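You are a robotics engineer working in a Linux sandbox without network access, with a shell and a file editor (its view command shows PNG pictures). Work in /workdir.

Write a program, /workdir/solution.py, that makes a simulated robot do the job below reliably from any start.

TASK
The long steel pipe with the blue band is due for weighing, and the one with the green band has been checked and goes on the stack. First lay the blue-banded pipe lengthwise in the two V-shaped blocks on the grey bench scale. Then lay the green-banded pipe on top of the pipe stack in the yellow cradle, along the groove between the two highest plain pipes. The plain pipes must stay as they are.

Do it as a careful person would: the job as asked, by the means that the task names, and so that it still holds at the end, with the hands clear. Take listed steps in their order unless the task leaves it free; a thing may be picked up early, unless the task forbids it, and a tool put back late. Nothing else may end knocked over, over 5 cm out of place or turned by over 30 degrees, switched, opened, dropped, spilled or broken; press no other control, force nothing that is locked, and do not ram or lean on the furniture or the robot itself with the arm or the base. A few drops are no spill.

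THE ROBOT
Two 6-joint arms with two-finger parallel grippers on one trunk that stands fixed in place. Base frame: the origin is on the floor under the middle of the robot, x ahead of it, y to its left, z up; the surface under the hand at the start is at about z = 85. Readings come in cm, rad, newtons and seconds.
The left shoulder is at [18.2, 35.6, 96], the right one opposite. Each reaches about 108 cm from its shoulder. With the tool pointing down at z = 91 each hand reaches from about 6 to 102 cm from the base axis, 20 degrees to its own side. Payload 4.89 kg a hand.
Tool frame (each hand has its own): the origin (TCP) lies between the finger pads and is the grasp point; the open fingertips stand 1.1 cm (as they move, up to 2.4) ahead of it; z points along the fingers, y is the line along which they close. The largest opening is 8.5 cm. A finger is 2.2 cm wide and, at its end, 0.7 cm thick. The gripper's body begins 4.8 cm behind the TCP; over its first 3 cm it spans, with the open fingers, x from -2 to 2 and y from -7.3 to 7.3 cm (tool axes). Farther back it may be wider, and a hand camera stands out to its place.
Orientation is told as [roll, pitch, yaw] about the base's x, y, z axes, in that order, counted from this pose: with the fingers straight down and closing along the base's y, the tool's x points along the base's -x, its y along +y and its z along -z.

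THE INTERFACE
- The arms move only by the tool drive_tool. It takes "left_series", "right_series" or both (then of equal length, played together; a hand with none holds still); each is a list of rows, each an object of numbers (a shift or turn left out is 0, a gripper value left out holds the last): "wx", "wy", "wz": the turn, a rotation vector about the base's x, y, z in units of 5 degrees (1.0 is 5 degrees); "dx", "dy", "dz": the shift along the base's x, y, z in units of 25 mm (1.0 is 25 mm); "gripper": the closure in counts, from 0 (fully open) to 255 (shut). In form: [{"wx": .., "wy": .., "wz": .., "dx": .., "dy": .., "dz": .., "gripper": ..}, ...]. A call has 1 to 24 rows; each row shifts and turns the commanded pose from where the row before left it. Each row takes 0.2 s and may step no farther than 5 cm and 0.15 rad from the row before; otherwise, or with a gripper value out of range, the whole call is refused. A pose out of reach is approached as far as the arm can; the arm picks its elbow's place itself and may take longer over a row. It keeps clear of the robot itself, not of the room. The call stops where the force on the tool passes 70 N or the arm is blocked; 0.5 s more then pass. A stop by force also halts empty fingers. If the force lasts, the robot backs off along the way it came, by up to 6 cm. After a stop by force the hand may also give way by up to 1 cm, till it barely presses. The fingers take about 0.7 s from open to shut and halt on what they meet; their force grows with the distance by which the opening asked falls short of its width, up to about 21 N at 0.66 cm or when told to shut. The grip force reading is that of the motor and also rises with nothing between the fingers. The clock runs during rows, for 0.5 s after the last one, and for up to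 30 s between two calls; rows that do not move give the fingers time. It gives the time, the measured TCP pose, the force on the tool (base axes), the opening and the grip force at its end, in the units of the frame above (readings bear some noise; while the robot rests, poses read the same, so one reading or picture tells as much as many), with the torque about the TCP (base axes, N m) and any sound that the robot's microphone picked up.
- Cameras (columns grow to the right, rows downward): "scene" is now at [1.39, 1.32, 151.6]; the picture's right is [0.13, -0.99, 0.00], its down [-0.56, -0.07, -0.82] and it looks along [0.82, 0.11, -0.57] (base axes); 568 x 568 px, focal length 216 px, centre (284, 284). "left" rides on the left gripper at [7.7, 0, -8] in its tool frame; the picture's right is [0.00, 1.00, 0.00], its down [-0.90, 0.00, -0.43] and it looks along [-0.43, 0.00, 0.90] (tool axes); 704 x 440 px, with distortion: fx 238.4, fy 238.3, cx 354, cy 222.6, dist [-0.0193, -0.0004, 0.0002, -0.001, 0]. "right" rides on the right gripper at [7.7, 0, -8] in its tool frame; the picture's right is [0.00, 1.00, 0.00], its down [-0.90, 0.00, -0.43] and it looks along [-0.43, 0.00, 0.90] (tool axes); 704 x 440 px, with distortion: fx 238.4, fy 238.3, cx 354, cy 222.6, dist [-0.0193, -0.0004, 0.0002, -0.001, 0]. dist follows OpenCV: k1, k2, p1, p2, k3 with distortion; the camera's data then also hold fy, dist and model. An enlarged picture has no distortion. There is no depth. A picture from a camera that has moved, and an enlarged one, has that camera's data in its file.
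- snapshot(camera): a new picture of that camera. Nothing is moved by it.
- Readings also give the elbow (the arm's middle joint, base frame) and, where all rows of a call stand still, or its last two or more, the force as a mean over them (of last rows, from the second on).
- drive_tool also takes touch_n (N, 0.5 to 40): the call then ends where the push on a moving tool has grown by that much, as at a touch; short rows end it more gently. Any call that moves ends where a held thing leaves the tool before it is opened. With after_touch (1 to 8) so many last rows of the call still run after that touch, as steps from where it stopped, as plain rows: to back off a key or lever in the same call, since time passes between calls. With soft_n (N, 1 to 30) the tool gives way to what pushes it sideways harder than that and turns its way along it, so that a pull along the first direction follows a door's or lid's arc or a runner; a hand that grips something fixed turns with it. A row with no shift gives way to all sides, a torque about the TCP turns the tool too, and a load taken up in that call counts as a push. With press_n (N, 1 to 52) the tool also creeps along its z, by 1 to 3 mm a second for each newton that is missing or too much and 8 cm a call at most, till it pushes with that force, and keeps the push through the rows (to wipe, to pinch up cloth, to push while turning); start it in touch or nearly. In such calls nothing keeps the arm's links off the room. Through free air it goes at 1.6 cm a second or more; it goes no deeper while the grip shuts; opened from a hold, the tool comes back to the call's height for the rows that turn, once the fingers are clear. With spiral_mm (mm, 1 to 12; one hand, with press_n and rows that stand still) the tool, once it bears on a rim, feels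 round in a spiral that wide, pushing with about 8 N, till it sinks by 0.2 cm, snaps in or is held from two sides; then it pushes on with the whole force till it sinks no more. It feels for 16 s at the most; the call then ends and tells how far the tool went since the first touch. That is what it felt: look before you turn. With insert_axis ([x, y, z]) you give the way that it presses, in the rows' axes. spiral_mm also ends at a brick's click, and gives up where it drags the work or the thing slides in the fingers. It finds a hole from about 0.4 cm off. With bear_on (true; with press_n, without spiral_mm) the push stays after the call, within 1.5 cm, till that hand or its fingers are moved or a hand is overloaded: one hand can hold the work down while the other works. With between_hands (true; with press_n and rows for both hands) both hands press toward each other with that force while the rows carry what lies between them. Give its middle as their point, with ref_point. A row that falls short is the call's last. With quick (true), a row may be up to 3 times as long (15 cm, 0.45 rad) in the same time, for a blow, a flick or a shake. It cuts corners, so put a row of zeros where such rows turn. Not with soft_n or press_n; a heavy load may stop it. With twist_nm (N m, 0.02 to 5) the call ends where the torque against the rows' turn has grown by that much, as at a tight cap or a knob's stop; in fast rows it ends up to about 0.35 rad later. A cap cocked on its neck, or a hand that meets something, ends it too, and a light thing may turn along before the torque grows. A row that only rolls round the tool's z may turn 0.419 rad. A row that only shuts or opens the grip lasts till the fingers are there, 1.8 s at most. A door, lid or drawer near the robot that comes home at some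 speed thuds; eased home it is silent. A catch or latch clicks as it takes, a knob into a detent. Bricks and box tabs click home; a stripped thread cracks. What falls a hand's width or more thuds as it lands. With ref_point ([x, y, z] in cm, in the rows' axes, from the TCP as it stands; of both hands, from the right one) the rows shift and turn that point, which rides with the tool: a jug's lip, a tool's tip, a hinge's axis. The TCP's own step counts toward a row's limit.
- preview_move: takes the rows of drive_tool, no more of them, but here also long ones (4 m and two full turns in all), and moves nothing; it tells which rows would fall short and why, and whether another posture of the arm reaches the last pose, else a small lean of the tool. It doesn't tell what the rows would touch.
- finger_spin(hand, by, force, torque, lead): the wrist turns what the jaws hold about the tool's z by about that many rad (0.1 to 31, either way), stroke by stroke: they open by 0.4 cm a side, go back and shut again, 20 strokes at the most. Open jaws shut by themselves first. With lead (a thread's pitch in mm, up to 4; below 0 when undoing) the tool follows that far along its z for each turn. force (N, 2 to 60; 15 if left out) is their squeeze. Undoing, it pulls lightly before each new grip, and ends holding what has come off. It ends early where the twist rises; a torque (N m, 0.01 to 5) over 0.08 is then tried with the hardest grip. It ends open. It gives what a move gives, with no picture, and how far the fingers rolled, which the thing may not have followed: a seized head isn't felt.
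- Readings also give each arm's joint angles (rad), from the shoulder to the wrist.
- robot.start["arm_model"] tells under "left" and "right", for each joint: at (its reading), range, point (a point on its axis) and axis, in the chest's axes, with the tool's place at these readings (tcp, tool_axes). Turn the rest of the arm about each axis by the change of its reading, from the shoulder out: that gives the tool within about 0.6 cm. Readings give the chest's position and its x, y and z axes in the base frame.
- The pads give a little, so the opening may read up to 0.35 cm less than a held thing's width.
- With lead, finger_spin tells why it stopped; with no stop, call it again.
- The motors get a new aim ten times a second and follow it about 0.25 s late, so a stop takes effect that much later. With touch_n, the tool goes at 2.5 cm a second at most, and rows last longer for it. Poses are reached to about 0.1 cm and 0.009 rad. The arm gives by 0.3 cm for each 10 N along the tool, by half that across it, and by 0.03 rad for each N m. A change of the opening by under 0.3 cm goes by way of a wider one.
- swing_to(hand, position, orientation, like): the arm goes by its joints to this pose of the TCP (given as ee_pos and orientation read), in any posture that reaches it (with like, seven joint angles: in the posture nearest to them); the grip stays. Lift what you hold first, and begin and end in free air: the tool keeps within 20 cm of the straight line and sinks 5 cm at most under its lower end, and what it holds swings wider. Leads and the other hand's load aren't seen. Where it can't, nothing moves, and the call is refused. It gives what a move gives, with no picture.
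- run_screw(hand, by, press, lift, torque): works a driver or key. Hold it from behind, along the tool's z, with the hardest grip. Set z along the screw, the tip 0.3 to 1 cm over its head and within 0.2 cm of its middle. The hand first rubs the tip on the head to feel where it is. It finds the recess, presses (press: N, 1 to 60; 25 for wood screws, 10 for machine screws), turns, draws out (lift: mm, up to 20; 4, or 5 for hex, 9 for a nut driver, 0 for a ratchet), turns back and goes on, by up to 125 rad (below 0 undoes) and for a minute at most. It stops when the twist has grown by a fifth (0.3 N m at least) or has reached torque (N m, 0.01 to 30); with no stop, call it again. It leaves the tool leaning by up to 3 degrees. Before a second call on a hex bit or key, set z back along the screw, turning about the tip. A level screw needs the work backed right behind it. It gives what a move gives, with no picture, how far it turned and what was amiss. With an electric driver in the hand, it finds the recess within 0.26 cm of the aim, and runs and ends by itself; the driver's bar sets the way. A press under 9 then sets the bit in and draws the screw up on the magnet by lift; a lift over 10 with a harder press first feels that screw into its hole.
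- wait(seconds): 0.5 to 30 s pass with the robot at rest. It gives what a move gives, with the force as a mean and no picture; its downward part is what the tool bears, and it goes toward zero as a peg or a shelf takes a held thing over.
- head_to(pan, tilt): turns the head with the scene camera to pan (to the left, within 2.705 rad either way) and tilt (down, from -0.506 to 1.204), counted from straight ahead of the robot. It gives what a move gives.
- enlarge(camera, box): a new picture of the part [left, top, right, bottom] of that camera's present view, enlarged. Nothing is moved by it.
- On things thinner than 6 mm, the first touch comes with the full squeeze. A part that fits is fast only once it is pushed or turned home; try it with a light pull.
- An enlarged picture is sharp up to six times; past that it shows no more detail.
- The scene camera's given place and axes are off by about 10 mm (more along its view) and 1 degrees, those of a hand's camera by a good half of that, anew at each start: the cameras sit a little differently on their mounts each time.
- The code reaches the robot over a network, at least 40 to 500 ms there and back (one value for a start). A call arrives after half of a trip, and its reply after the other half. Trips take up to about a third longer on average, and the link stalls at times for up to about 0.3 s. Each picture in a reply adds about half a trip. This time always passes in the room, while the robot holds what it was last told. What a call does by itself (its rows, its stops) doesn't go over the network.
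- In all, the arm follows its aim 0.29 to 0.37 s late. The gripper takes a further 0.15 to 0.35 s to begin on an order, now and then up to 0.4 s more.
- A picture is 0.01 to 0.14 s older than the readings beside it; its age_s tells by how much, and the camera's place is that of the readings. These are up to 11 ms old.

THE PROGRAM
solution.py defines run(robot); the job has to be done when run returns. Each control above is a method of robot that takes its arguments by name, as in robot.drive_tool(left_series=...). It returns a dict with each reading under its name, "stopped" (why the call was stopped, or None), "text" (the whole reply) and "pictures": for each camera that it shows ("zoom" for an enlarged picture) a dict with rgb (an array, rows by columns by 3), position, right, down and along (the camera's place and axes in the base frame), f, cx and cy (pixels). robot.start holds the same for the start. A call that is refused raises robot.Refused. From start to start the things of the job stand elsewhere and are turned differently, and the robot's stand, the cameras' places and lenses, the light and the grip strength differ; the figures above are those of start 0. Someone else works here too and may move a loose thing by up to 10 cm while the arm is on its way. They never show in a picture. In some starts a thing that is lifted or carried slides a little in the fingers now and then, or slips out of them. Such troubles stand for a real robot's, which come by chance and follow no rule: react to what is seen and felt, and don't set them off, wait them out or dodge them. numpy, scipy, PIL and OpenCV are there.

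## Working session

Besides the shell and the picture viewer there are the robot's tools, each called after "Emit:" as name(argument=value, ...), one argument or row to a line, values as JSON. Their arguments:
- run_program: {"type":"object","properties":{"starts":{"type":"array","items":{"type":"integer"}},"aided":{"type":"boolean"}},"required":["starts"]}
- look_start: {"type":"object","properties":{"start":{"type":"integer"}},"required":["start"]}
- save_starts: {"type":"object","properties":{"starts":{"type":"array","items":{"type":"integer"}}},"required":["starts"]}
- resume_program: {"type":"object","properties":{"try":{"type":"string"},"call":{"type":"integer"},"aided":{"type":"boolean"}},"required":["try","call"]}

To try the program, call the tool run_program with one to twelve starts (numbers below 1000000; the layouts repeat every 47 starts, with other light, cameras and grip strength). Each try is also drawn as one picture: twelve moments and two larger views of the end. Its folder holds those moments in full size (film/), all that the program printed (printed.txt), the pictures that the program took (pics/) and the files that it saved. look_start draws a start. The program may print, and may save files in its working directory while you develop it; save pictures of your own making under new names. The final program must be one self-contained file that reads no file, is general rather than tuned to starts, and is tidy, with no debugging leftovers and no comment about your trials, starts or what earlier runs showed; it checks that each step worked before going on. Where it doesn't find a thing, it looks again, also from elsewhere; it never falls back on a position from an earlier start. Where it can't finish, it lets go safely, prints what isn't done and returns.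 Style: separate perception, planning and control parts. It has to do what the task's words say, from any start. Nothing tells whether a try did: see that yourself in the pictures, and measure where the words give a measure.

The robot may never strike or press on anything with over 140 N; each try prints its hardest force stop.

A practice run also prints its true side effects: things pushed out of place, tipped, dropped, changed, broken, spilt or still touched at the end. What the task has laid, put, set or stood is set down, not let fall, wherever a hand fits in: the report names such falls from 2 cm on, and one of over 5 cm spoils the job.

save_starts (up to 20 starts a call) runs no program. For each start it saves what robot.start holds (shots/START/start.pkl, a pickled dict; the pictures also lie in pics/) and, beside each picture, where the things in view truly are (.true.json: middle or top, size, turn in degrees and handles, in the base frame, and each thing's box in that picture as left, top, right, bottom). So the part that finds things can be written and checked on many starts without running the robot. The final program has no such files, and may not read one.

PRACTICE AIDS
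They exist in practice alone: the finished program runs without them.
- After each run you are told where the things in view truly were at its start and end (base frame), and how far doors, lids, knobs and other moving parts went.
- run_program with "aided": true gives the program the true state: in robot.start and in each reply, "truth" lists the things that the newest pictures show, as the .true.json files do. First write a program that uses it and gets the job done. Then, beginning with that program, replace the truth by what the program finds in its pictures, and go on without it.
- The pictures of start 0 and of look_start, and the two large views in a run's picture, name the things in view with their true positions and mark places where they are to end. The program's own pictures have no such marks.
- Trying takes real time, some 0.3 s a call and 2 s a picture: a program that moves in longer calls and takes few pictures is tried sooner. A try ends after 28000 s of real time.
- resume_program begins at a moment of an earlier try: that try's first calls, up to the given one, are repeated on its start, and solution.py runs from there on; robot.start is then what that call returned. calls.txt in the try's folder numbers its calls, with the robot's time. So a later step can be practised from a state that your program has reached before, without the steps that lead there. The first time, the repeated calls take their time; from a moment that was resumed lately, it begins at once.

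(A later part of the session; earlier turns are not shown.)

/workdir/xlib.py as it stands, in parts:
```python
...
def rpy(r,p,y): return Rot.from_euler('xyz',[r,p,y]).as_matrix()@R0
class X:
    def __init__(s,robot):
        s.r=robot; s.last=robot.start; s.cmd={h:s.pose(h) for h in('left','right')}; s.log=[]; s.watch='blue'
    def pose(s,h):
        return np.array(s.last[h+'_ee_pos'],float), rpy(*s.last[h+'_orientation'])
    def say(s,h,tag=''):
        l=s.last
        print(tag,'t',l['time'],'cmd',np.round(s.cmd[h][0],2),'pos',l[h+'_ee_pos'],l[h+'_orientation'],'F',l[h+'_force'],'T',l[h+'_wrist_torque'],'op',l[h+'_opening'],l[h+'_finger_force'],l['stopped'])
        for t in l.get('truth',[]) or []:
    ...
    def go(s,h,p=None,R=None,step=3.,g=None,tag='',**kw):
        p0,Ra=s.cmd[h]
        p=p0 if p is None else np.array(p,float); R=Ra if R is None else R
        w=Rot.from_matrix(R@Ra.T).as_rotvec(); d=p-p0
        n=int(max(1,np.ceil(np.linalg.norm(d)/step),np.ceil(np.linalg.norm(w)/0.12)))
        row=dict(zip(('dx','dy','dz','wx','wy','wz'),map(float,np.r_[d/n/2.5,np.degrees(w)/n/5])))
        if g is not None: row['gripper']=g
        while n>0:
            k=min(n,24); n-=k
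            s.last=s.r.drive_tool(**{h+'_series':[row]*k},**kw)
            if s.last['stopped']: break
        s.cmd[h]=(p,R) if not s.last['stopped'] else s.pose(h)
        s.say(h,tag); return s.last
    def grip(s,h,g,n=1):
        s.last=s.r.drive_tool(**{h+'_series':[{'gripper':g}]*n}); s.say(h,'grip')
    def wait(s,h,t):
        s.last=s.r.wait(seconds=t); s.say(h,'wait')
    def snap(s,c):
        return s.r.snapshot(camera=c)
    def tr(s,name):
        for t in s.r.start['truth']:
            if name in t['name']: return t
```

```bash
cd /workdir; cat > last.sh <<'E'
#!/bin/bash
ls -d runs/*/ | sort | tail -${1:-1}
E
chmod +x last.sh; d=$(./last.sh); echo $d; grep -A1 -E '^(grip|wait)' $d/printed.txt | grep -v '^--' | cut -c1-170; ls $d/pics
```

```text
runs/006_start0/
grip t 8.6 cmd [ 57.8  50.  110.4] pos [57.75, 50.01, 110.53] [0.0, 0.0, 0.0] F [0.4, 0.6, 0.9] T [-0.56, 0.03, 0.2] op 7.59 20.9 None
       blue- [75.8, 50.0, 110.9] -90.0 0 [107.1, 114.8]
wait t 10.5 cmd [ 57.8  50.  110.4] pos [57.75, 50.01, 110.52] [-0.002, 0.0, 0.0] F [0.2, -0.9, 0.1] T [0.38, -0.04, -0.24] op 7.59 20.6 None
       blue- [75.8, 50.0, 110.9] -90.0 0 [107.1, 114.8]
wait t 13.5 cmd [ 57.8  50.  110.7] pos [57.76, 50.01, 110.55] [-0.002, 0.0, 0.0] F [0.0, -1.0, -5.5] T [0.44, -0.07, -0.17] op 7.59 20.6 None
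       blue- [75.8, 50.0, 110.9] -90.0 0 [107.1, 114.8]
wait t 16.6 cmd [ 57.8  50.  111. ] pos [57.75, 49.99, 110.58] [0.0, 0.002, 0.0] F [-1.4, -1.0, -12.3] T [-0.14, 0.04, 0.01] op 7.59 21.3 None
       blue- [75.8, 50.0, 110.9] -90.0 0 [107.1, 114.8]
wait t 19.8 cmd [ 57.8  50.  111.3] pos [57.77, 49.99, 110.7] [0.0, 0.002, 0.0] F [-1.6, -1.9, -19.9] T [0.06, 0.01, 0.02] op 7.59 21.3 None
       blue- [75.8, 50.0, 110.9] -90.0 0 [107.1, 114.7]
wait t 23.0 cmd [ 57.8  50.  111.8] pos [57.79, 50.01, 111.18] [0.0, 0.002, 0.0] F [-0.9, -0.8, -20.0] T [0.08, 0.04, 0.05] op 7.59 20.7 None
       blue- [75.8, 50.0, 110.9] -90.0 0 [107.1, 114.8]
wait t 26.2 cmd [ 57.8  50.  112.4] pos [57.8, 49.99, 111.63] [-0.002, 0.0, 0.0] F [-1.7, -1.8, -22.9] T [-0.01, -0.03, 0.01] op 7.59 21.0 None
       blue- [75.8, 50.0, 110.9] -90.0 0 [107.1, 114.7]
grip t 30.4 cmd [ 57.8  50.  110.4] pos [57.88, 49.98, 111.22] [0.002, -0.009, 0.0] F [0.4, 0.6, -0.1] T [-0.01, 0.03, 0.02] op 8.52 0.1 None
       blue- [75.8, 50.0, 110.9] -90.0 0 [107.1, 114.7]
wait t 40.0 cmd [ 75.77  49.99 109.91] pos [75.77, 50.0, 109.91] [0.0, 0.0, 0.0] F [0.0, 0.0, 0.0] T [0.01, -0.01, 0.02] op 8.52 0.0 None
       blue- [75.8, 50.0, 110.9] -90.0 0 [107.1, 114.7]
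grip t 42.3 cmd [ 75.77  49.99 109.91] pos [75.77, 49.99, 109.93] [-0.002, 0.0, 0.0] F [0.8, -4.3, 0.4] T [0.63, -0.03, -0.12] op 7.56 21.0 None
       blue- [75.8, 50.0, 110.9] -90.0 0 [107.1, 114.7]
wait t 44.1 cmd [ 75.77  49.99 109.91] pos [75.77, 49.99, 109.93] [-0.003, 0.0, 0.0] F [-0.4, -5.4, -0.2] T [-0.11, -0.17, -0.17] op 7.56 21.0 None
       blue- [75.8, 50.0, 110.9] -90.0 0 [107.1, 114.7]
wait t 47.7 cmd [ 75.77  49.99 110.21] pos [75.77, 49.99, 109.96] [0.0, 0.0, 0.0] F [-0.6, -1.8, -5.2] T [0.19, 0.11, -0.16] op 7.56 20.3 None
       blue- [75.8, 50.0, 110.9] -90.0 0 [107.1, 114.7]
wait t 50.8 cmd [ 75.77  49.99 110.51] pos [75.78, 49.98, 110.0] [0.0, 0.0, 0.0] F [-2.4, -0.8, -14.5] T [-0.14, 0.05, 0.08] op 7.56 21.2 None
       blue- [75.8, 50.0, 110.9] -90.0 0 [107.1, 114.7]
wait t 54.0 cmd [ 75.77  49.99 110.81] pos [75.78, 49.98, 110.01] [-0.002, 0.002, 0.0] F [-1.7, -0.6, -18.6] T [0.07, -0.02, 0.02] op 7.56 20.7 None
       blue- [75.8, 50.0, 110.9] -90.0 0 [107.1, 114.7]
wait t 57.0 cmd [ 75.77  49.99 111.11] pos [75.78, 50.0, 110.36] [-0.002, 0.002, 0.0] F [-2.6, -1.6, -21.4] T [0.09, -0.01, 0.01] op 7.56 21.0 None
       blue- [75.8, 50.0, 110.9] -90.0 0 [107.1, 114.7]
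wait t 60.1 cmd [ 75.77  49.99 111.41] pos [75.81, 49.98, 110.71] [-0.002, 0.0, 0.0] F [-2.6, -4.1, -19.7] T [0.06, -0.01, 0.01] op 7.6 20.9 None
       blue- [75.8, 50.0, 110.9] -90.0 0 [107.1, 114.7]
wait t 63.3 cmd [ 75.77  49.99 111.91] pos [75.81, 50.0, 111.16] [0.0, 0.0, 0.0] F [2.0, -0.8, -21.2] T [0.03, -0.01, 0.02] op 7.6 21.0 None
       blue- [75.8, 50.0, 110.9] -90.0 0 [107.1, 114.7]
grip t 68.2 cmd [ 75.77  49.99 109.91] pos [75.8, 49.99, 110.65] [0.002, -0.009, 0.0] F [0.8, -0.1, -1.2] T [-0.03, -0.02, -0.02] op 8.54 0.1 None
       blue- [75.8, 50.0, 110.9] -90.0 0 [107.1, 114.7]
000_left.json
000_left.png
000_right.json
000_right.png
000_scene.json
000_scene.png
002_zoom.json
002_zoom.png
032_left.json
032_left.png
048_left.json
048_left.png
```

```bash
cd /workdir; cat xlib.py > solution.py; cat >> solution.py <<'E'
def run(robot):
    x=X(robot)
    b=np.array(x.tr('blue')['centre']); sc=np.array(x.tr('scale')['top'])
    e=b+[-21.75,0,0]
    R=rpy(0,-np.radians(75),0)
    x.go('left',e+[-12,0,12],R,g=255)
    x.go('left',e+[-8,0,1],R); x.snap('left')
    x.go('left',e+[0.5,0,0.5],R,step=1,touch_n=10); x.wait('left',1)
    for k in (1,1.5,2,2.5,3,3.5,4):
        x.go('left',e+[0.5,0,k],step=0.5); x.wait('left',1)
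    x.go('left',e+[0.5,0,0.5],step=0.5)
    x.go('left',e+[-10,0,1],R,g=0)
E
```

```text
(no output)
```

Emit:
run_program(
  starts=[0,2,3,5,6,7],
  aided=true,
)

```text
start 0: the program ran to its end; ended at 38 s after 21 calls; force stops 0; side effects: none; picture: runs/007_start0/film.png
truly, at the start (base frame, cm): blue-marked steel pipe middle [75.8, 50.0, 110.9], turned -90.0 degrees; scale cradle top [74.0, -37.2, 92.3], turned -90.0 degrees; green-marked steel pipe middle [79.8, -20.0, 94.4], turned -90.0 degrees; pipe stack top top [76.0, 50.0, 107.1], turned -90.0 degrees; gauge anvil middle [52.0, -20.0, 93.0], slid to -0.0 (shut 0.0, open 6.2)
truly, at the end (base frame, cm): blue-marked steel pipe middle [75.8, 50.0, 110.9], turned -90.0 degrees; scale cradle top [74.0, -37.2, 92.3], turned -90.0 degrees; green-marked steel pipe middle [79.8, -20.0, 94.4], turned -90.0 degrees; pipe stack top top [76.0, 50.0, 107.1], turned -90.0 degrees; steel pipe middle [76.1, 46.1, 104.4], turned -90.0 degrees; steel pipe middle [76.2, 53.8, 104.4], turned -90.0 degrees; steel pipe middle [76.4, 50.0, 97.8], turned -90.0 degrees; steel pipe middle [75.9, 42.3, 97.8], turned -90.0 degrees; steel pipe middle [76.6, 57.7, 97.8], turned -90.0 degrees; steel pipe middle [75.9, 53.8, 91.2], turned -90.0 degrees; steel pipe middle [75.9, 46.1, 91.2], turned -90.0 degrees; steel pipe middle [75.3, 38.4, 91.2], turned -90.0 degrees; steel pipe middle [76.1, 61.5, 91.2], turned -90.0 degrees; thing middle [62.0, 77.4, 87.9], turned -90.0 degrees; gauge anvil middle [52.0, -20.0, 93.0], slid to -0.0 (shut 0.0, open 6.2); thing middle [62.0, 81.5, 87.9], turned -90.0 degrees
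truly, parts that move: gauge anvil slides from 0 (shut) to 62 (open) mm: -0 at the start, -0 to -0 on the way, -0 at the end
0.0 16.0 None
       blue- [75.8, 50.0, 110.9] -90.0 0 [107.1, 114.8]
 t 20.0 cmd [ 54.55  50.   112.9 ] pos [54.51, 49.99, 112.78] [-0.002, -1.307, 0.0] F [-1.1, -0.6, -4.2] T [0.04, -0.02, 0.0] op 0.0 10.8 None
       blue- [75.8, 50.0, 110.9] -90.0 0 [107.1, 114.8]
wait t 21.8 cmd [ 54.55  50.   112.9 ] pos [54.51, 49.99, 112.78] [-0.003, -1.309, 0.0] F [-1.4, -1.2, -5.2] T [0.01, -0.06, -0.08] op 0.0 11.7 None
       blue- [75.8, 50.0, 110.9] -90.0 0 [107.1, 114.8]
 t 23.0 cmd [ 54.55  50.   113.4 ] pos [54.53, 50.03, 112.86] [-0.005, -1.305, 0.003] F [-2.9, 0.2, -16.8] T [0.11, -0.08, -0.01] op 0.0 11.1 None
       blue- [75.9, 50.0, 111.0] -90.0 0 [107.1, 114.8]
wait t 24.8 cmd [ 54.55  50.   113.4 ] pos [54.53, 50.03, 112.88] [-0.007, -1.306, 0.003] F [-3.3, -0.8, -16.7] T [0.09, -0.09, -0.01] op 0.0 11.0 None
       blue- [75.9, 50.0, 111.0] -90.0 0 [107.1, 114.9]
 t 26.0 cmd [ 54.55  50.   113.9 ] pos [54.6, 50.01, 113.47] [-0.007, -1.307, 0.003] F [-1.1, 0.1, -23.0] T [0.05, -0.01, -0.01] op 0.0 11.7 None
       blue- [75.9, 50.0, 111.3] -90.0 1 [107.1, 115.4]
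wait t 27.8 cmd [ 54.55  50.   113.9 ] pos [54.7, 49.98, 113.84] [-0.005, -1.307, 0.004] F [4.5, -0.5, -24.2] T [0.03, -0.04, -0.02] op 0.0 11.5 None
       blue- [75.9, 50.0, 111.5] -90.0 1 [107.1, 115.8]
 t 29.0 cmd [ 54.55  50.   114.4 ] pos [54.74, 50.01, 114.3] [-0.007, -1.305, 0.004] F [6.4, 0.1, -24.2] T [0.0, -0.04, -0.01] op 0.0 11.6 None
       blue- [76.0, 50.0, 111.7] -90.0 2 [107.1, 116.3]
wait t 30.8 cmd [ 54.55  50.   114.4 ] pos [54.74, 50.0, 114.31] [-0.007, -1.305, 0.004] F [6.6, 0.2, -24.9] T [0.01, -0.04, 0.0] op 0.0 11.3 None
       blue- [76.0, 50.0, 111.7] -90.0 2 [107.1, 116.3]
 t 32.0 cmd [ 54.55  50.   114.9 ] pos [54.77, 50.03, 114.83] [-0.007, -1.305, 0.005] F [6.5, 0.4, -24.5] T [0.02, -0.02, -0.01] op 0.0 11.3 None
       blue- [76.0, 50.0, 111.9] -90.0 3 [107.1, 116.8]
wait t 33.8 cmd [ 54.55  50.   114.9 ] pos [54.76, 50.03, 114.83] [-0.007, -1.305, 0.005] F [7.5, -0.1, -24.5] T [0.0, 0.0, -0.01] op 0.0 11.3 None
       blue- [76.0, 50.0, 111.9] -90.0 3 [107.1, 116.8]
 t 36.2 cmd [ 54.55  50.   111.4 ] pos [54.53, 49.99, 111.62] [0.003, -1.309, -0.005] F [0.2, -0.5, 0.4] T [-0.02, 0.01, 0.01] op 0.0 16.1 None
       blue- [75.8, 50.0, 110.9] -90.0 0 [107.1, 114.7]
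 t 38.3 cmd [ 44.05  50.   111.9 ] pos [43.95, 49.88, 111.81] [0.0, -1.311, -0.004] F [0.4, -0.1, 0.0] T [0.01, -0.01, 0.02] op 8.54 0.1 None
       blue- [75.8, 50.0, 110.9] -90.0 0 [107.1, 114.7]

start 2: the program ran to its end; ended at 34 s after 21 calls; force stops 0; side effects: none; picture: runs/007_start2/film.png
truly, at the start (base frame, cm): blue-marked steel pipe middle [75.8, 45.0, 110.9], turned -90.0 degrees; scale cradle top [80.4, -45.5, 92.3], turned -90.0 degrees; green-marked steel pipe middle [78.8, -25.0, 94.4], turned 90.0 degrees; pipe stack top top [76.0, 45.0, 107.1], turned -90.0 degrees; gauge anvil middle [52.0, -25.0, 93.0], slid to -0.0 (shut 0.0, open 6.2)
truly, at the end (base frame, cm): blue-marked steel pipe middle [75.8, 45.0, 110.9], turned -90.0 degrees; scale cradle top [80.4, -45.5, 92.3], turned -90.0 degrees; green-marked steel pipe middle [78.8, -25.0, 94.4], turned 90.0 degrees; pipe stack top top [76.0, 45.0, 107.1], turned -90.0 degrees; steel pipe middle [76.2, 48.8, 104.4], turned -90.0 degrees; steel pipe middle [76.1, 41.1, 104.4], turned -90.0 degrees; gauge anvil middle [52.0, -25.0, 93.0], slid to -0.0 (shut 0.0, open 6.2); steel pipe middle [76.4, 45.0, 97.8], turned -90.0 degrees; steel pipe middle [75.9, 37.3, 97.8], turned -90.0 degrees; steel pipe middle [76.6, 52.7, 97.8], turned -90.0 degrees
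truly, parts that move: gauge anvil slides from 0 (shut) to 62 (open) mm: -0 at the start, -0 to -0 on the way, -0 at the end
0.01 24.5 None
       blue- [75.8, 45.0, 110.9] -90.0 0 [107.1, 114.8]
 t 15.9 cmd [ 54.55  45.   112.9 ] pos [42.15, 45.89, 123.29] [0.005, -1.263, -0.009] F [0.3, -0.2, -1.4] T [0.01, 0.02, -0.02] op 0.01 24.8 None
       blue- [75.8, 45.0, 110.9] -90.0 0 [107.1, 114.8]
wait t 17.7 cmd [ 54.55  45.   112.9 ] pos [42.15, 45.88, 123.29] [0.003, -1.265, -0.007] F [-0.3, -0.1, 0.4] T [-0.02, 0.03, 0.03] op 0.01 24.7 None
       blue- [75.8, 45.0, 110.9] -90.0 0 [107.1, 114.8]
 t 18.8 cmd [ 54.55  45.   113.4 ] pos [42.16, 45.87, 123.81] [0.003, -1.263, -0.007] F [0.6, -0.1, -0.4] T [-0.01, -0.02, -0.03] op 0.01 25.0 None
       blue- [75.8, 45.0, 110.9] -90.0 0 [107.1, 114.8]
wait t 20.7 cmd [ 54.55  45.   113.4 ] pos [42.16, 45.87, 123.81] [0.003, -1.265, -0.007] F [-0.5, 0.1, 0.8] T [-0.02, 0.01, -0.02] op 0.01 24.6 None
       blue- [75.8, 45.0, 110.9] -90.0 0 [107.1, 114.8]
 t 21.8 cmd [ 54.55  45.   113.9 ] pos [42.13, 45.89, 124.37] [0.003, -1.263, -0.007] F [0.3, -0.3, -1.1] T [-0.03, 0.01, 0.0] op 0.01 24.2 None
       blue- [75.8, 45.0, 110.9] -90.0 0 [107.1, 114.8]
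wait t 23.6 cmd [ 54.55  45.   113.9 ] pos [42.14, 45.89, 124.36] [0.003, -1.265, -0.007] F [0.7, 0.1, -0.6] T [0.02, 0.0, 0.06] op 0.01 24.6 None
       blue- [75.8, 45.0, 110.9] -90.0 0 [107.1, 114.8]
 t 24.8 cmd [ 54.55  45.   114.4 ] pos [42.16, 45.86, 124.78] [0.002, -1.263, -0.005] F [0.3, -0.4, 0.4] T [0.03, 0.02, 0.01] op 0.01 25.0 None
       blue- [75.8, 45.0, 110.9] -90.0 0 [107.1, 114.8]
wait t 26.6 cmd [ 54.55  45.   114.4 ] pos [42.16, 45.86, 124.79] [0.004, -1.265, -0.007] F [0.5, -0.5, -0.1] T [0.01, -0.02, -0.02] op 0.01 24.8 None
       blue- [75.8, 45.0, 110.9] -90.0 0 [107.1, 114.8]
 t 27.7 cmd [ 54.55  45.   114.9 ] pos [42.16, 45.87, 125.33] [0.004, -1.263, -0.007] F [0.4, 0.4, 0.3] T [0.02, 0.01, -0.03] op 0.01 24.5 None
       blue- [75.8, 45.0, 110.9] -90.0 0 [107.1, 114.8]
wait t 29.5 cmd [ 54.55  45.   114.9 ] pos [42.16, 45.87, 125.32] [0.004, -1.265, -0.007] F [0.0, -0.2, 0.3] T [0.03, 0.02, 0.0] op 0.01 24.6 None
       blue- [75.8, 45.0, 110.9] -90.0 0 [107.1, 114.8]
 t 31.8 cmd [ 54.55  45.   111.4 ] pos [42.09, 45.85, 121.76] [0.002, -1.265, -0.007] F [-0.4, 0.2, 0.5] T [0.04, -0.01, 0.02] op 0.01 24.7 None
       blue- [75.8, 45.0, 110.9] -90.0 0 [107.1, 114.8]
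 t 33.6 cmd [ 44.05  45.   111.9 ] pos [42.04, 45.85, 121.8] [0.01, -1.266, -0.011] F [0.1, -0.3, 0.3] T [0.03, 0.02, 0.0] op 8.51 0.1 None
       blue- [75.8, 45.0, 110.9] -90.0 0 [107.1, 114.8]

start 3: the program ran to its end; ended at 28 s after 21 calls; force stops 0; side effects: none; picture: runs/007_start3/film.png
truly, at the start (base frame, cm): blue-marked steel pipe middle [75.8, 45.0, 110.9], turned -90.0 degrees; scale cradle top [61.7, -45.5, 92.3], turned -90.0 degrees; green-marked steel pipe middle [79.8, -25.0, 94.4], turned -90.0 degrees; pipe stack top top [76.0, 45.0, 107.1], turned -90.0 degrees; gauge anvil middle [52.0, -25.0, 93.0], slid to -0.0 (shut 0.0, open 6.2)
truly, at the end (base frame, cm): blue-marked steel pipe middle [75.8, 45.0, 110.9], turned -90.0 degrees; scale cradle top [61.7, -45.5, 92.3], turned -90.0 degrees; green-marked steel pipe middle [79.8, -25.0, 94.4], turned -90.0 degrees; pipe stack top top [76.0, 45.0, 107.1], turned -90.0 degrees; steel pipe middle [76.2, 48.8, 104.4], turned -90.0 degrees; steel pipe middle [76.1, 41.1, 104.4], turned -90.0 degrees; gauge anvil middle [52.0, -25.0, 93.0], slid to -0.0 (shut 0.0, open 6.2); steel pipe middle [76.4, 45.0, 97.8], turned -90.0 degrees; steel pipe middle [75.9, 37.3, 97.8], turned -90.0 degrees; steel pipe middle [76.6, 52.7, 97.8], turned -90.0 degrees
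truly, parts that move: gauge anvil slides from 0 (shut) to 62 (open) mm: -0 at the start, -0 to -0 on the way, -0 at the end
9 None
       blue- [75.8, 45.0, 110.9] -90.0 0 [107.1, 114.8]
 t 13.2 cmd [ 54.55  45.   112.9 ] pos [42.15, 45.81, 123.45] [-0.007, -1.262, 0.007] F [-0.2, -0.1, -0.7] T [0.0, -0.03, 0.01] op 0.02 14.2 None
       blue- [75.8, 45.0, 110.9] -90.0 0 [107.1, 114.8]
wait t 14.7 cmd [ 54.55  45.   112.9 ] pos [42.15, 45.81, 123.46] [-0.007, -1.264, 0.005] F [0.3, 0.3, -0.1] T [0.02, -0.03, 0.02] op 0.02 14.2 None
       blue- [75.8, 45.0, 110.9] -90.0 0 [107.1, 114.8]
 t 15.6 cmd [ 54.55  45.   113.4 ] pos [42.15, 45.78, 123.91] [-0.007, -1.262, 0.005] F [0.5, 0.1, -0.9] T [-0.01, 0.03, 0.04] op 0.02 14.6 None
       blue- [75.8, 45.0, 110.9] -90.0 0 [107.1, 114.8]
wait t 17.2 cmd [ 54.55  45.   113.4 ] pos [42.15, 45.78, 123.91] [-0.007, -1.264, 0.005] F [0.2, 0.5, -0.3] T [0.0, -0.01, -0.03] op 0.02 14.5 None
       blue- [75.8, 45.0, 110.9] -90.0 0 [107.1, 114.8]
 t 18.1 cmd [ 54.55  45.   113.9 ] pos [42.15, 45.8, 124.45] [-0.007, -1.262, 0.005] F [0.3, -0.8, -0.3] T [-0.03, 0.02, 0.02] op 0.02 14.0 None
       blue- [75.8, 45.0, 110.9] -90.0 0 [107.1, 114.8]
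wait t 19.6 cmd [ 54.55  45.   113.9 ] pos [42.16, 45.8, 124.45] [-0.007, -1.264, 0.005] F [-0.2, 0.1, 0.1] T [-0.02, -0.01, 0.0] op 0.02 14.9 None
       blue- [75.8, 45.0, 110.9] -90.0 0 [107.1, 114.8]
 t 20.6 cmd [ 54.55  45.   114.4 ] pos [42.17, 45.71, 124.95] [-0.005, -1.262, 0.005] F [-0.9, 0.2, 0.0] T [-0.02, -0.01, 0.01] op 0.02 14.0 None
       blue- [75.8, 45.0, 110.9] -90.0 0 [107.1, 114.8]
wait t 22.1 cmd [ 54.55  45.   114.4 ] pos [42.17, 45.7, 124.95] [-0.007, -1.264, 0.005] F [0.3, 0.2, -0.2] T [-0.02, 0.0, -0.01] op 0.02 14.3 None
       blue- [75.8, 45.0, 110.9] -90.0 0 [107.1, 114.8]
 t 23.0 cmd [ 54.55  45.   114.9 ] pos [42.14, 45.76, 125.45] [-0.006, -1.262, 0.005] F [-0.7, 1.4, 0.1] T [0.0, -0.04, -0.01] op 0.02 14.1 None
       blue- [75.8, 45.0, 110.9] -90.0 0 [107.1, 114.8]
wait t 24.6 cmd [ 54.55  45.   114.9 ] pos [42.15, 45.75, 125.43] [-0.007, -1.264, 0.005] F [0.2, -0.3, 0.2] T [-0.02, -0.02, -0.02] op 0.02 14.8 None
       blue- [75.8, 45.0, 110.9] -90.0 0 [107.1, 114.8]
 t 26.7 cmd [ 54.55  45.   111.4 ] pos [42.18, 45.78, 121.88] [-0.005, -1.264, 0.004] F [-1.2, -0.6, -0.2] T [-0.02, 0.0, 0.01] op 0.02 14.3 None
       blue- [75.8, 45.0, 110.9] -90.0 0 [107.1, 114.8]
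 t 28.4 cmd [ 44.05  45.   111.9 ] pos [42.07, 45.79, 121.87] [0.005, -1.264, -0.009] F [-0.1, -0.4, -0.3] T [-0.02, -0.01, 0.03] op 8.51 0.0 None
       blue- [75.8, 45.0, 110.9] -90.0 0 [107.1, 114.8]

start 5: the program ran to its end; ended at 33 s after 21 calls; force stops 0; side effects: none; picture: runs/007_start5/film.png
truly, at the start (base frame, cm): blue-marked steel pipe middle [80.8, 45.0, 110.9], turned -90.0 degrees; scale cradle top [89.4, -45.5, 92.3], turned -90.0 degrees; green-marked steel pipe middle [80.6, -25.0, 94.4], turned -90.0 degrees; gauge anvil middle [57.0, -25.0, 93.0], slid to -0.0 (shut 0.0, open 6.2)
truly, at the end (base frame, cm): blue-marked steel pipe middle [80.8, 45.0, 110.9], turned -90.0 degrees; scale cradle top [89.4, -45.5, 92.3], turned -90.0 degrees; green-marked steel pipe middle [80.6, -25.0, 94.4], turned -90.0 degrees; pipe stack top top [81.0, 45.0, 107.1], turned -90.0 degrees; steel pipe middle [81.1, 41.1, 104.4], turned -90.0 degrees; steel pipe middle [81.2, 48.8, 104.4], turned -90.0 degrees; steel pipe middle [81.4, 45.0, 97.8], turned -90.0 degrees; steel pipe middle [80.9, 37.3, 97.8], turned -90.0 degrees; steel pipe middle [81.6, 52.7, 97.8], turned -90.0 degrees; steel pipe middle [80.9, 48.8, 91.2], turned -90.0 degrees; steel pipe middle [80.9, 41.1, 91.2], turned -90.0 degrees; steel pipe middle [80.3, 33.4, 91.2], turned -90.0 degrees; steel pipe middle [81.1, 56.5, 91.2], turned -90.0 degrees; thing middle [67.0, 72.4, 87.9], turned -90.0 degrees; gauge anvil middle [57.0, -25.0, 93.0], slid to -0.0 (shut 0.0, open 6.2); thing middle [67.0, 76.5, 87.9], turned -90.0 degrees
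truly, parts that move: gauge anvil slides from 0 (shut) to 62 (open) mm: -0 at the start, -0 to -0 on the way, -0 at the end
lue- [80.8, 45.0, 110.9] -90.0 0 [107.1, 114.8]
 t 16.8 cmd [ 59.55  45.   112.9 ] pos [59.51, 45.05, 112.76] [0.007, -1.305, -0.009] F [-0.7, -0.1, -4.8] T [-0.05, -0.04, -0.02] op 0.0 18.7 None
       blue- [80.8, 45.0, 110.9] -90.0 0 [107.1, 114.8]
wait t 18.4 cmd [ 59.55  45.   112.9 ] pos [59.51, 45.05, 112.76] [0.005, -1.307, -0.007] F [-0.6, -0.4, -6.1] T [-0.07, -0.04, 0.01] op 0.0 19.1 None
       blue- [80.8, 45.0, 110.9] -90.0 0 [107.1, 114.8]
 t 19.4 cmd [ 59.55  45.   113.4 ] pos [59.51, 45.05, 112.77] [-0.026, -1.302, 0.025] F [-2.7, -0.7, -19.6] T [-0.18, -0.07, 0.07] op 0.0 19.4 None
       blue- [80.8, 45.0, 110.9] -90.0 0 [107.1, 114.8]
wait t 21.0 cmd [ 59.55  45.   113.4 ] pos [59.51, 45.05, 112.77] [-0.033, -1.306, 0.033] F [-2.5, -1.4, -19.8] T [-0.18, -0.1, 0.06] op 0.0 18.9 None
       blue- [80.8, 45.0, 110.9] -90.0 0 [107.1, 114.8]
 t 22.0 cmd [ 59.55  45.   113.9 ] pos [59.57, 45.11, 113.17] [-0.042, -1.304, 0.044] F [-4.6, -0.2, -23.6] T [-0.19, -0.09, 0.03] op 0.0 18.8 None
       blue- [80.9, 45.0, 111.1] -90.0 0 [107.1, 115.1]
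wait t 23.7 cmd [ 59.55  45.   113.9 ] pos [59.57, 45.1, 113.17] [-0.044, -1.304, 0.044] F [-4.6, 1.0, -22.8] T [-0.23, -0.16, 0.04] op 0.0 19.0 None
       blue- [80.9, 45.0, 111.1] -90.0 1 [107.1, 115.1]
 t 24.7 cmd [ 59.55  45.   114.4 ] pos [59.75, 45.09, 114.22] [-0.017, -1.307, 0.016] F [4.7, 0.2, -23.8] T [-0.16, -0.04, -0.01] op 0.0 13.8 None
       blue- [81.0, 45.0, 111.7] -90.0 2 [107.1, 116.2]
wait t 26.4 cmd [ 59.55  45.   114.4 ] pos [59.75, 45.1, 114.24] [-0.016, -1.309, 0.014] F [4.0, -0.4, -23.8] T [-0.15, -0.06, -0.01] op 0.0 14.5 None
       blue- [81.0, 45.0, 111.7] -90.0 2 [107.1, 116.2]
 t 27.4 cmd [ 59.55  45.   114.9 ] pos [59.79, 45.02, 114.72] [-0.009, -1.307, 0.007] F [5.2, 0.3, -23.4] T [-0.11, -0.02, 0.0] op 0.0 13.8 None
       blue- [81.0, 45.0, 111.9] -90.0 3 [107.1, 116.7]
wait t 29.0 cmd [ 59.55  45.   114.9 ] pos [59.79, 45.03, 114.73] [-0.009, -1.307, 0.007] F [5.1, -0.3, -24.5] T [-0.07, -0.02, -0.01] op 0.0 13.3 None
       blue- [81.0, 45.0, 111.9] -90.0 3 [107.1, 116.7]
 t 31.2 cmd [ 59.55  45.   111.4 ] pos [59.54, 45.01, 111.48] [0.012, -1.313, -0.012] F [-0.4, -0.7, -0.5] T [0.0, -0.01, 0.02] op 0.0 19.8 None
       blue- [80.8, 45.0, 110.9] -90.0 0 [107.1, 114.8]
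 t 32.8 cmd [ 49.05  45.   111.9 ] pos [48.99, 45.06, 111.92] [0.004, -1.311, -0.003] F [-0.1, 0.8, 0.1] T [0.0, -0.04, -0.05] op 8.53 0.0 None
       blue- [80.8, 45.0, 110.9] -90.0 0 [107.1, 114.8]

start 6: the program ran to its end; ended at 39 s after 21 calls; force stops 0; side effects: none; picture: runs/007_start6/film.png
truly, at the start (base frame, cm): blue-marked steel pipe middle [75.8, 40.0, 110.9], turned -90.0 degrees; scale cradle top [89.1, -50.5, 92.3], turned -90.0 degrees; green-marked steel pipe middle [79.8, -30.0, 94.4], turned -90.0 degrees; pipe stack top top [76.0, 40.0, 107.1], turned -90.0 degrees; gauge anvil middle [52.0, -30.0, 93.0], slid to -0.0 (shut 0.0, open 6.2)
truly, at the end (base frame, cm): blue-marked steel pipe middle [75.8, 40.0, 110.9], turned -90.0 degrees; scale cradle top [89.1, -50.5, 92.3], turned -90.0 degrees; green-marked steel pipe middle [79.8, -30.0, 94.4], turned -90.0 degrees; pipe stack top top [76.0, 40.0, 107.1], turned -90.0 degrees; gauge anvil middle [52.0, -30.0, 93.0], slid to -0.0 (shut 0.0, open 6.2); steel pipe middle [76.2, 43.8, 104.4], turned -90.0 degrees; steel pipe middle [76.1, 36.1, 104.4], turned -90.0 degrees
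truly, parts that move: gauge anvil slides from 0 (shut) to 62 (open) mm: -0 at the start, -0 to -0 on the way, -0 at the end
 0.02 19.1 None
       blue- [75.8, 40.0, 110.9] -90.0 0 [107.1, 114.8]
 t 18.8 cmd [ 54.55  40.   112.9 ] pos [48.8, 47.66, 126.46] [0.003, -0.846, -0.002] F [0.3, -0.6, 0.1] T [0.02, -0.03, 0.0] op 0.02 18.7 None
       blue- [75.8, 40.0, 110.9] -90.0 0 [107.1, 114.8]
wait t 20.8 cmd [ 54.55  40.   112.9 ] pos [48.8, 47.66, 126.44] [0.003, -0.846, -0.002] F [0.1, -0.1, 0.8] T [0.04, -0.01, 0.02] op 0.02 19.5 None
       blue- [75.8, 40.0, 110.9] -90.0 0 [107.1, 114.8]
 t 22.2 cmd [ 54.55  40.   113.4 ] pos [48.81, 47.67, 126.94] [0.001, -0.846, 0.0] F [-0.5, 0.6, 0.9] T [0.01, -0.01, 0.0] op 0.02 19.1 None
       blue- [75.8, 40.0, 110.9] -90.0 0 [107.1, 114.8]
wait t 24.1 cmd [ 54.55  40.   113.4 ] pos [48.81, 47.67, 126.96] [0.003, -0.846, -0.002] F [-0.4, 0.4, -0.4] T [-0.01, 0.0, -0.02] op 0.02 19.4 None
       blue- [75.8, 40.0, 110.9] -90.0 0 [107.1, 114.8]
 t 25.4 cmd [ 54.55  40.   113.9 ] pos [48.79, 47.68, 127.4] [0.003, -0.846, -0.002] F [-0.5, -0.5, -0.5] T [-0.02, -0.01, -0.04] op 0.02 19.5 None
       blue- [75.8, 40.0, 110.9] -90.0 0 [107.1, 114.8]
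wait t 27.4 cmd [ 54.55  40.   113.9 ] pos [48.79, 47.68, 127.39] [0.003, -0.846, -0.002] F [0.9, -0.6, -0.8] T [0.0, 0.01, 0.01] op 0.02 18.9 None
       blue- [75.8, 40.0, 110.9] -90.0 0 [107.1, 114.8]
 t 28.8 cmd [ 54.55  40.   114.4 ] pos [48.78, 47.68, 127.92] [0.003, -0.846, -0.002] F [-1.5, 0.8, -0.6] T [0.0, -0.01, -0.01] op 0.02 18.9 None
       blue- [75.8, 40.0, 110.9] -90.0 0 [107.1, 114.8]
wait t 30.8 cmd [ 54.55  40.   114.4 ] pos [48.78, 47.68, 127.92] [0.003, -0.846, -0.002] F [-0.2, 0.2, -0.3] T [0.02, 0.03, 0.01] op 0.02 19.2 None
       blue- [75.8, 40.0, 110.9] -90.0 0 [107.1, 114.8]
 t 32.1 cmd [ 54.55  40.   114.9 ] pos [48.81, 47.67, 128.35] [0.003, -0.846, -0.002] F [0.2, -0.6, 0.6] T [-0.02, 0.01, -0.06] op 0.02 19.4 None
       blue- [75.8, 40.0, 110.9] -90.0 0 [107.1, 114.8]
wait t 34.1 cmd [ 54.55  40.   114.9 ] pos [48.81, 47.67, 128.35] [0.003, -0.846, -0.002] F [0.6, 0.4, 0.1] T [0.0, -0.02, 0.0] op 0.02 19.0 None
       blue- [75.8, 40.0, 110.9] -90.0 0 [107.1, 114.8]
 t 36.5 cmd [ 54.55  40.   111.4 ] pos [48.82, 47.61, 124.88] [0.003, -0.846, -0.002] F [0.5, 0.7, 0.2] T [-0.02, -0.03, 0.01] op 0.02 18.8 None
       blue- [75.8, 40.0, 110.9] -90.0 0 [107.1, 114.8]
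 t 38.6 cmd [ 44.05  40.   111.9 ] pos [38.3, 47.68, 125.35] [0.002, -0.852, -0.002] F [-0.3, -0.3, 0.7] T [-0.01, -0.01, -0.02] op 8.52 0.0 None
       blue- [75.8, 40.0, 110.9] -90.0 0 [107.1, 114.8]

start 7: the program ran to its end; ended at 35 s after 21 calls; force stops 0; side effects: none; picture: runs/007_start7/film.png
truly, at the start (base frame, cm): blue-marked steel pipe middle [80.8, 45.0, 110.9], turned -90.0 degrees; scale cradle top [64.5, -45.5, 92.3], turned -90.0 degrees; green-marked steel pipe middle [83.7, -25.0, 94.4], turned -90.0 degrees; gauge anvil middle [57.0, -25.0, 93.0], slid to -0.0 (shut 0.0, open 6.2)
truly, at the end (base frame, cm): blue-marked steel pipe middle [80.8, 45.0, 110.9], turned -90.0 degrees; scale cradle top [64.5, -45.5, 92.3], turned -90.0 degrees; green-marked steel pipe middle [83.7, -25.0, 94.4], turned -90.0 degrees; pipe stack top top [81.0, 45.0, 107.1], turned -90.0 degrees; steel pipe middle [81.1, 41.1, 104.4], turned -90.0 degrees; steel pipe middle [81.2, 48.8, 104.4], turned -90.0 degrees; steel pipe middle [81.4, 45.0, 97.8], turned -90.0 degrees; steel pipe middle [80.9, 37.3, 97.8], turned -90.0 degrees; steel pipe middle [81.6, 52.7, 97.8], turned -90.0 degrees; steel pipe middle [80.9, 48.8, 91.2], turned -90.0 degrees; steel pipe middle [80.9, 41.1, 91.2], turned -90.0 degrees; steel pipe middle [80.3, 33.4, 91.2], turned -90.0 degrees; steel pipe middle [81.1, 56.5, 91.2], turned -90.0 degrees; thing middle [67.0, 72.4, 87.9], turned -90.0 degrees; thing middle [67.0, 76.5, 87.9], turned -90.0 degrees; gauge anvil middle [57.0, -25.0, 93.0], slid to -0.0 (shut 0.0, open 6.2)
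truly, parts that move: gauge anvil slides from 0 (shut) to 62 (open) mm: -0 at the start, -0 to -0 on the way, -0 at the end
 21.0 None
       blue- [80.8, 45.0, 110.9] -90.0 0 [107.1, 114.8]
 t 17.8 cmd [ 59.55  45.   112.9 ] pos [59.49, 44.99, 112.79] [-0.007, -1.309, 0.005] F [-2.0, -1.1, -2.9] T [0.02, -0.06, 0.02] op 0.0 16.3 None
       blue- [80.8, 45.0, 110.9] -90.0 0 [107.1, 114.8]
wait t 19.4 cmd [ 59.55  45.   112.9 ] pos [59.49, 44.99, 112.79] [-0.007, -1.311, 0.005] F [-1.7, -1.5, -5.4] T [0.06, -0.05, -0.07] op 0.0 15.8 None
       blue- [80.8, 45.0, 110.9] -90.0 0 [107.1, 114.8]
 t 20.4 cmd [ 59.55  45.   113.4 ] pos [59.5, 45.06, 112.87] [-0.011, -1.307, 0.009] F [-3.1, -0.3, -17.8] T [0.13, -0.15, 0.01] op 0.0 16.1 None
       blue- [80.9, 45.0, 111.0] -90.0 0 [107.1, 114.8]
wait t 22.0 cmd [ 59.55  45.   113.4 ] pos [59.51, 45.06, 112.87] [-0.011, -1.307, 0.009] F [-3.6, -0.3, -16.1] T [0.1, -0.12, -0.06] op 0.0 16.1 None
       blue- [80.9, 45.0, 111.0] -90.0 0 [107.1, 114.8]
 t 23.0 cmd [ 59.55  45.   113.9 ] pos [59.58, 45.08, 113.51] [-0.011, -1.309, 0.009] F [0.2, 1.0, -22.5] T [0.05, -0.01, -0.07] op 0.0 16.4 None
       blue- [80.9, 45.0, 111.3] -90.0 1 [107.1, 115.5]
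wait t 24.6 cmd [ 59.55  45.   113.9 ] pos [59.61, 45.03, 113.54] [-0.011, -1.309, 0.009] F [0.3, -0.3, -23.1] T [0.05, -0.07, 0.03] op 0.0 15.9 None
       blue- [80.9, 45.0, 111.3] -90.0 1 [107.1, 115.5]
 t 25.6 cmd [ 59.55  45.   114.4 ] pos [59.74, 45.15, 114.34] [-0.011, -1.307, 0.007] F [7.8, 0.3, -23.8] T [0.02, 0.0, -0.06] op 0.0 16.2 None
       blue- [81.0, 45.0, 111.7] -90.0 2 [107.1, 116.3]
wait t 27.3 cmd [ 59.55  45.   114.4 ] pos [59.74, 45.06, 114.41] [-0.011, -1.309, 0.009] F [5.9, -0.1, -24.4] T [0.03, -0.03, 0.01] op 0.0 15.9 None
       blue- [81.0, 45.0, 111.7] -90.0 2 [107.1, 116.4]
 t 28.3 cmd [ 59.55  45.   114.9 ] pos [59.79, 45.08, 114.83] [-0.011, -1.307, 0.009] F [6.9, 0.4, -24.1] T [0.01, -0.03, 0.01] op 0.0 15.6 None
       blue- [81.0, 45.0, 112.0] -90.0 3 [107.1, 116.8]
wait t 29.9 cmd [ 59.55  45.   114.9 ] pos [59.76, 45.05, 114.87] [-0.012, -1.307, 0.01] F [7.6, 0.7, -25.0] T [0.02, -0.01, 0.0] op 0.0 15.7 None
       blue- [81.0, 45.0, 112.0] -90.0 3 [107.1, 116.8]
 t 33.0 cmd [ 59.55  45.   111.4 ] pos [59.5, 44.99, 111.41] [-0.008, -1.311, 0.007] F [0.8, -0.2, 0.4] T [0.0, 0.02, -0.01] op 0.0 21.3 None
       blue- [80.8, 45.0, 110.9] -90.0 0 [107.1, 114.7]
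 t 34.5 cmd [ 49.05  45.   111.9 ] pos [48.95, 44.98, 111.9] [-0.014, -1.312, 0.012] F [0.3, -0.2, 0.1] T [0.03, -0.02, 0.02] op 8.53 0.0 None
       blue- [80.8, 45.0, 110.9] -90.0 0 [107.1, 114.7]
```

```bash
cd /workdir; python - <<'E'
s=open('xlib.py').read()
s=s.replace("class X:","LOG=open('log.txt','w')\ndef print(*a):\n    LOG.write(' '.join(map(str,a))+'\\n'); LOG.flush()\nclass X:")
s=s.replace("s.cmd[h]=(p,R) if not s.last['stopped'] else s.pose(h)","""s.cmd[h]=(p,R) if not s.last['stopped'] else s.pose(h)
        extra=[l for l in s.last['text'].split('\\n') if not l.startswith(('time','left_','right_','chest','head','left joints','right joints'))]
        if extra: print('   NOTE',extra)
        if np.linalg.norm(s.pose(h)[0]-s.cmd[h][0])>2: s.cmd[h]=s.pose(h)""")
s+='''    def zoom(s,c,P,half=60):
        pic=s.r.snapshot(camera=c)['pictures'][c]
        v=np.array(P)-pic['position']; z=v@pic['along']; u=pic['cx']+pic['f']*(v@pic['right'])/z; w=pic['cy']+pic['f']*(v@pic['down'])/z
        H,W=pic['rgb'].shape[:2]
        return s.r.enlarge(camera=c,box=[int(max(0,u-half)),int(max(0,w-half)),int(min(W,u+half)),int(min(H,w+half))])
def frame(z,y):
    z=np.array(z,float); z/=np.linalg.norm(z); y=np.array(y,float); y-=z*(y@z); y/=np.linalg.norm(y)
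    return np.c_[np.cross(y,z),y,z]
'''
open('xlib.py','w').write(s)
E
cat xlib.py > solution.py; cat >> solution.py <<'E'
def run(robot):
    x=X(robot)
    sc=np.array(x.tr('scale')['top'])
    for p,R in [([66,-37,122],rpy(0,0,0)),([66,-62,122],rpy(0,0,0)),([66,-12,122],rpy(0,0,0)),([45,-37,112],rpy(0,-0.5,0)),([66,-20,114],rpy(-0.6,0,0)),([66,-55,114],rpy(0.6,0,0))]:
        x.go('right',p,R); x.snap('right'); x.zoom('right',sc,110)
    x.go('right',[55,-12,115],rpy(0,0,0))
    x.go('right',[55,-12,115],rpy(0,0,np.pi/2))
    x.go('left',[55,25,130],rpy(0,0,0))
    x.go('left',[55,15,116],frame([0,-1,-0.4],[1,0,0])@np.diag([1,1,1]) if False else rpy(0,0,-np.pi/2))
    x.go('left',[55,15,116],rpy(-1.1,0,0)@np.eye(3) if False else Rot.from_euler('x',-1.1).as_matrix()@rpy(0,0,-np.pi/2))
    x.zoom('left',[55,-12,121],110)
    robot.head_to(pan=-0.2,tilt=0.6)
    x.go('right',[45,-8,115],rpy(0,0,0))
    x.zoom('scene',[45,-8,121],50)
E
grep -v '^       ' runs/007_start2/printed.txt | head -3 | cut -c1-250
```

```text
 t 3.2 cmd [ 42.05  45.   122.9 ] pos [41.98, 45.7, 123.19] [0.008, -1.266, -0.011] F [0.6, 0.2, -0.3] T [0.01, 0.0, 0.04] op 0.01 24.9 None
 t 5.0 cmd [ 42.04  45.84 121.83] pos [42.04, 45.84, 121.83] [0.012, -1.262, -0.008] F [-0.8, -3.1, -2.2] T [0.14, -0.14, 0.32] op 0.01 24.8 stopped in row 3 (left hand): the arm was blocked (arm near the robot's body); the commanded pose is now the 
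 t 6.9 cmd [ 54.55  45.   111.4 ] pos [42.18, 45.89, 121.73] [0.0, -1.265, -0.005] F [0.8, -0.6, 0.0] T [0.02, -0.02, 0.04] op 0.01 24.7 None
```

Emit:
run_program(
  starts=[0],
  aided=true,
)

```text
start 0: the program ran to its end; ended at 55 s after 35 calls; force stops 0; side effects: none; picture: runs/008_start0/film.png
truly, at the start (base frame, cm): blue-marked steel pipe middle [75.8, 50.0, 110.9], turned -90.0 degrees; scale cradle top [74.0, -37.2, 92.3], turned -90.0 degrees; green-marked steel pipe middle [79.8, -20.0, 94.4], turned -90.0 degrees; pipe stack top top [76.0, 50.0, 107.1], turned -90.0 degrees; gauge anvil middle [52.0, -20.0, 93.0], slid to -0.0 (shut 0.0, open 6.2)
truly, at the end (base frame, cm): blue-marked steel pipe middle [75.8, 50.0, 110.9], turned -90.0 degrees; scale cradle top [74.0, -37.2, 92.3], turned -90.0 degrees; green-marked steel pipe middle [79.8, -20.0, 94.4], turned -90.0 degrees; gauge anvil middle [52.0, -20.0, 93.0], slid to -0.0 (shut 0.0, open 6.2); steel pipe middle [75.9, 42.3, 97.8], turned -90.0 degrees; steel pipe middle [76.1, 46.1, 104.4], turned -90.0 degrees; steel pipe middle [75.3, 38.5, 91.2], turned -90.0 degrees; red end cap middle [89.0, 24.0, 90.5], turned -90.0 degrees; red end cap middle [88.5, 3.0, 90.5], turned -10.0 degrees; steel pipe middle [76.4, 50.0, 97.8], turned -90.0 degrees; pipe sample ring middle [90.0, 13.5, 88.0], turned -50.0 degrees; steel pipe middle [75.9, 46.1, 91.2], turned -90.0 degrees; pipe sample ring middle [89.0, 24.0, 88.0], turned -90.0 degrees
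truly, parts that move: gauge anvil slides from 0 (shut) to 62 (open) mm: -0 at the start, -0 to -0 on the way, -0 at the end; tare key slides from 0 (shut) to 4 (open) mm: -0 at the start, -0 to -0 on the way, -0 at the end; gauge power key slides from 0 (shut) to 4 (open) mm: -0 at the start, -0 to -0 on the way, -0 at the end; scale power key slides from 0 (shut) to 4 (open) mm: -0 at the start, -0 to -0 on the way, -0 at the end; deburrer hood turns from 0 (shut) to 100 (open) degrees: -0 at the start, -0 to -0 on the way, -0 at the end; deburrer switch turns from -9 (shut) to 9 (open) degrees: -9 at the start, -9 to -9 on the way, -9 at the end; wire wheel turns from 0 (shut) to 360 (open) degrees: 0 at the start, 0 to 0 on the way, 0 at the end
```

```bash
cd /workdir; d=$(./last.sh); grep -v '^       ' $d/log.txt | cut -c1-260; ls $d/pics | grep png | tr '\n' ' '
```

```text
 t 3.5 cmd [ 66. -37. 122.] pos [66.11, -37.08, 122.05] [0.002, -0.001, 0.0] F [0.5, 0.4, 0.0] T [-0.01, -0.01, 0.0] op 8.5 0.0 None
 t 7.8 cmd [ 66. -62. 122.] pos [65.89, -61.98, 122.17] [0.002, -0.001, 0.0] F [1.4, -0.5, -0.1] T [0.02, -0.03, 0.01] op 8.5 0.0 None
 t 13.7 cmd [ 66. -12. 122.] pos [65.86, -11.96, 122.07] [-0.002, -0.001, 0.0] F [0.3, 0.2, -0.6] T [0.0, -0.02, -0.01] op 8.5 0.1 None
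 t 18.6 cmd [ 45. -37. 112.] pos [44.87, -36.86, 111.81] [0.0, -0.503, 0.0] F [0.7, -0.2, -0.3] T [-0.01, 0.0, -0.01] op 8.5 0.0 None
 t 23.0 cmd [ 66. -20. 114.] pos [65.78, -19.99, 113.87] [-0.599, -0.002, 0.0] F [-0.3, -0.4, 0.1] T [0.01, 0.01, 0.0] op 8.5 0.0 None
 t 27.9 cmd [ 66. -55. 114.] pos [66.12, -54.85, 114.2] [0.601, -0.002, 0.002] F [0.1, 0.3, 0.9] T [0.0, 0.03, 0.0] op 8.5 0.1 None
 t 33.4 cmd [ 55. -12. 115.] pos [55.01, -11.95, 115.01] [-0.003, 0.002, -0.003] F [0.1, 0.1, 0.0] T [0.03, -0.01, 0.01] op 8.5 0.0 None
 t 37.2 cmd [ 55. -12. 115.] pos [55.05, -11.93, 115.06] [0.002, 0.002, 1.571] F [0.5, 0.2, 0.1] T [0.01, 0.02, 0.03] op 8.5 0.0 None
 t 41.0 cmd [ 55.  25. 130.] pos [54.93, 25.14, 130.07] [0.002, 0.002, 0.0] F [-1.2, -0.3, -0.4] T [0.0, -0.04, -0.04] op 8.53 0.1 None
 t 44.8 cmd [ 55.  15. 116.] pos [54.85, 15.17, 116.05] [-0.002, 0.005, -1.571] F [-0.3, -1.1, 1.5] T [0.01, 0.02, 0.03] op 8.53 0.0 None
 t 47.8 cmd [ 55.  15. 116.] pos [55.03, 15.09, 116.05] [0.004, -1.101, -1.574] F [-0.4, 1.3, 0.2] T [0.01, -0.01, 0.02] op 8.53 0.1 None
 t 54.2 cmd [ 45.  -8. 115.] pos [44.99, -7.93, 115.0] [-0.002, -0.002, 0.002] F [-0.8, 0.8, 0.4] T [-0.02, -0.01, -0.01] op 8.5 0.1 None
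000_left.png 000_right.png 000_scene.png 002_right.png 003_right.png 004_zoom.png 007_right.png 008_right.png 009_zoom.png 012_right.png 013_right.png 014_zoom.png 016_right.png 018_right.png 019_zoom.png 021_right.png 022_right.png 023_zoom.png 026_right.png 027_right.png 028_zoom.png 037_left.png 038_zoom.png 042_scene.png 043_zoom.png 
```

```bash
cd /workdir; d=runs/008_start0/pics; cat $d/004_zoom.json; echo; python -c "
from PIL import Image
d='$d'
ims=[Image.open(f'{d}/{n}.png') for n in ['004_zoom','009_zoom','019_zoom','023_zoom','028_zoom','038_zoom']]
print([i.size for i in ims])
W=Image.new('RGB',(1800,1200))
for i,im in enumerate(ims):
    im.thumbnail((600,600)); W.paste(im,(600*(i%3),600*(i//3)))
W.save('pics/a.png')
"
```

```text
{"position": [58.4, -37.06, 130.03], "right": [0.0006, 1.0, -0.001], "down": [0.9027, -0.0001, 0.4304], "along": [0.4304, -0.0011, -0.9027], "f": 473.6, "cx": 353.5, "cy": 248.3, "age_s": 0.102}
[(704, 442), (704, 442), (704, 442), (704, 442), (704, 442), (704, 442)]
```

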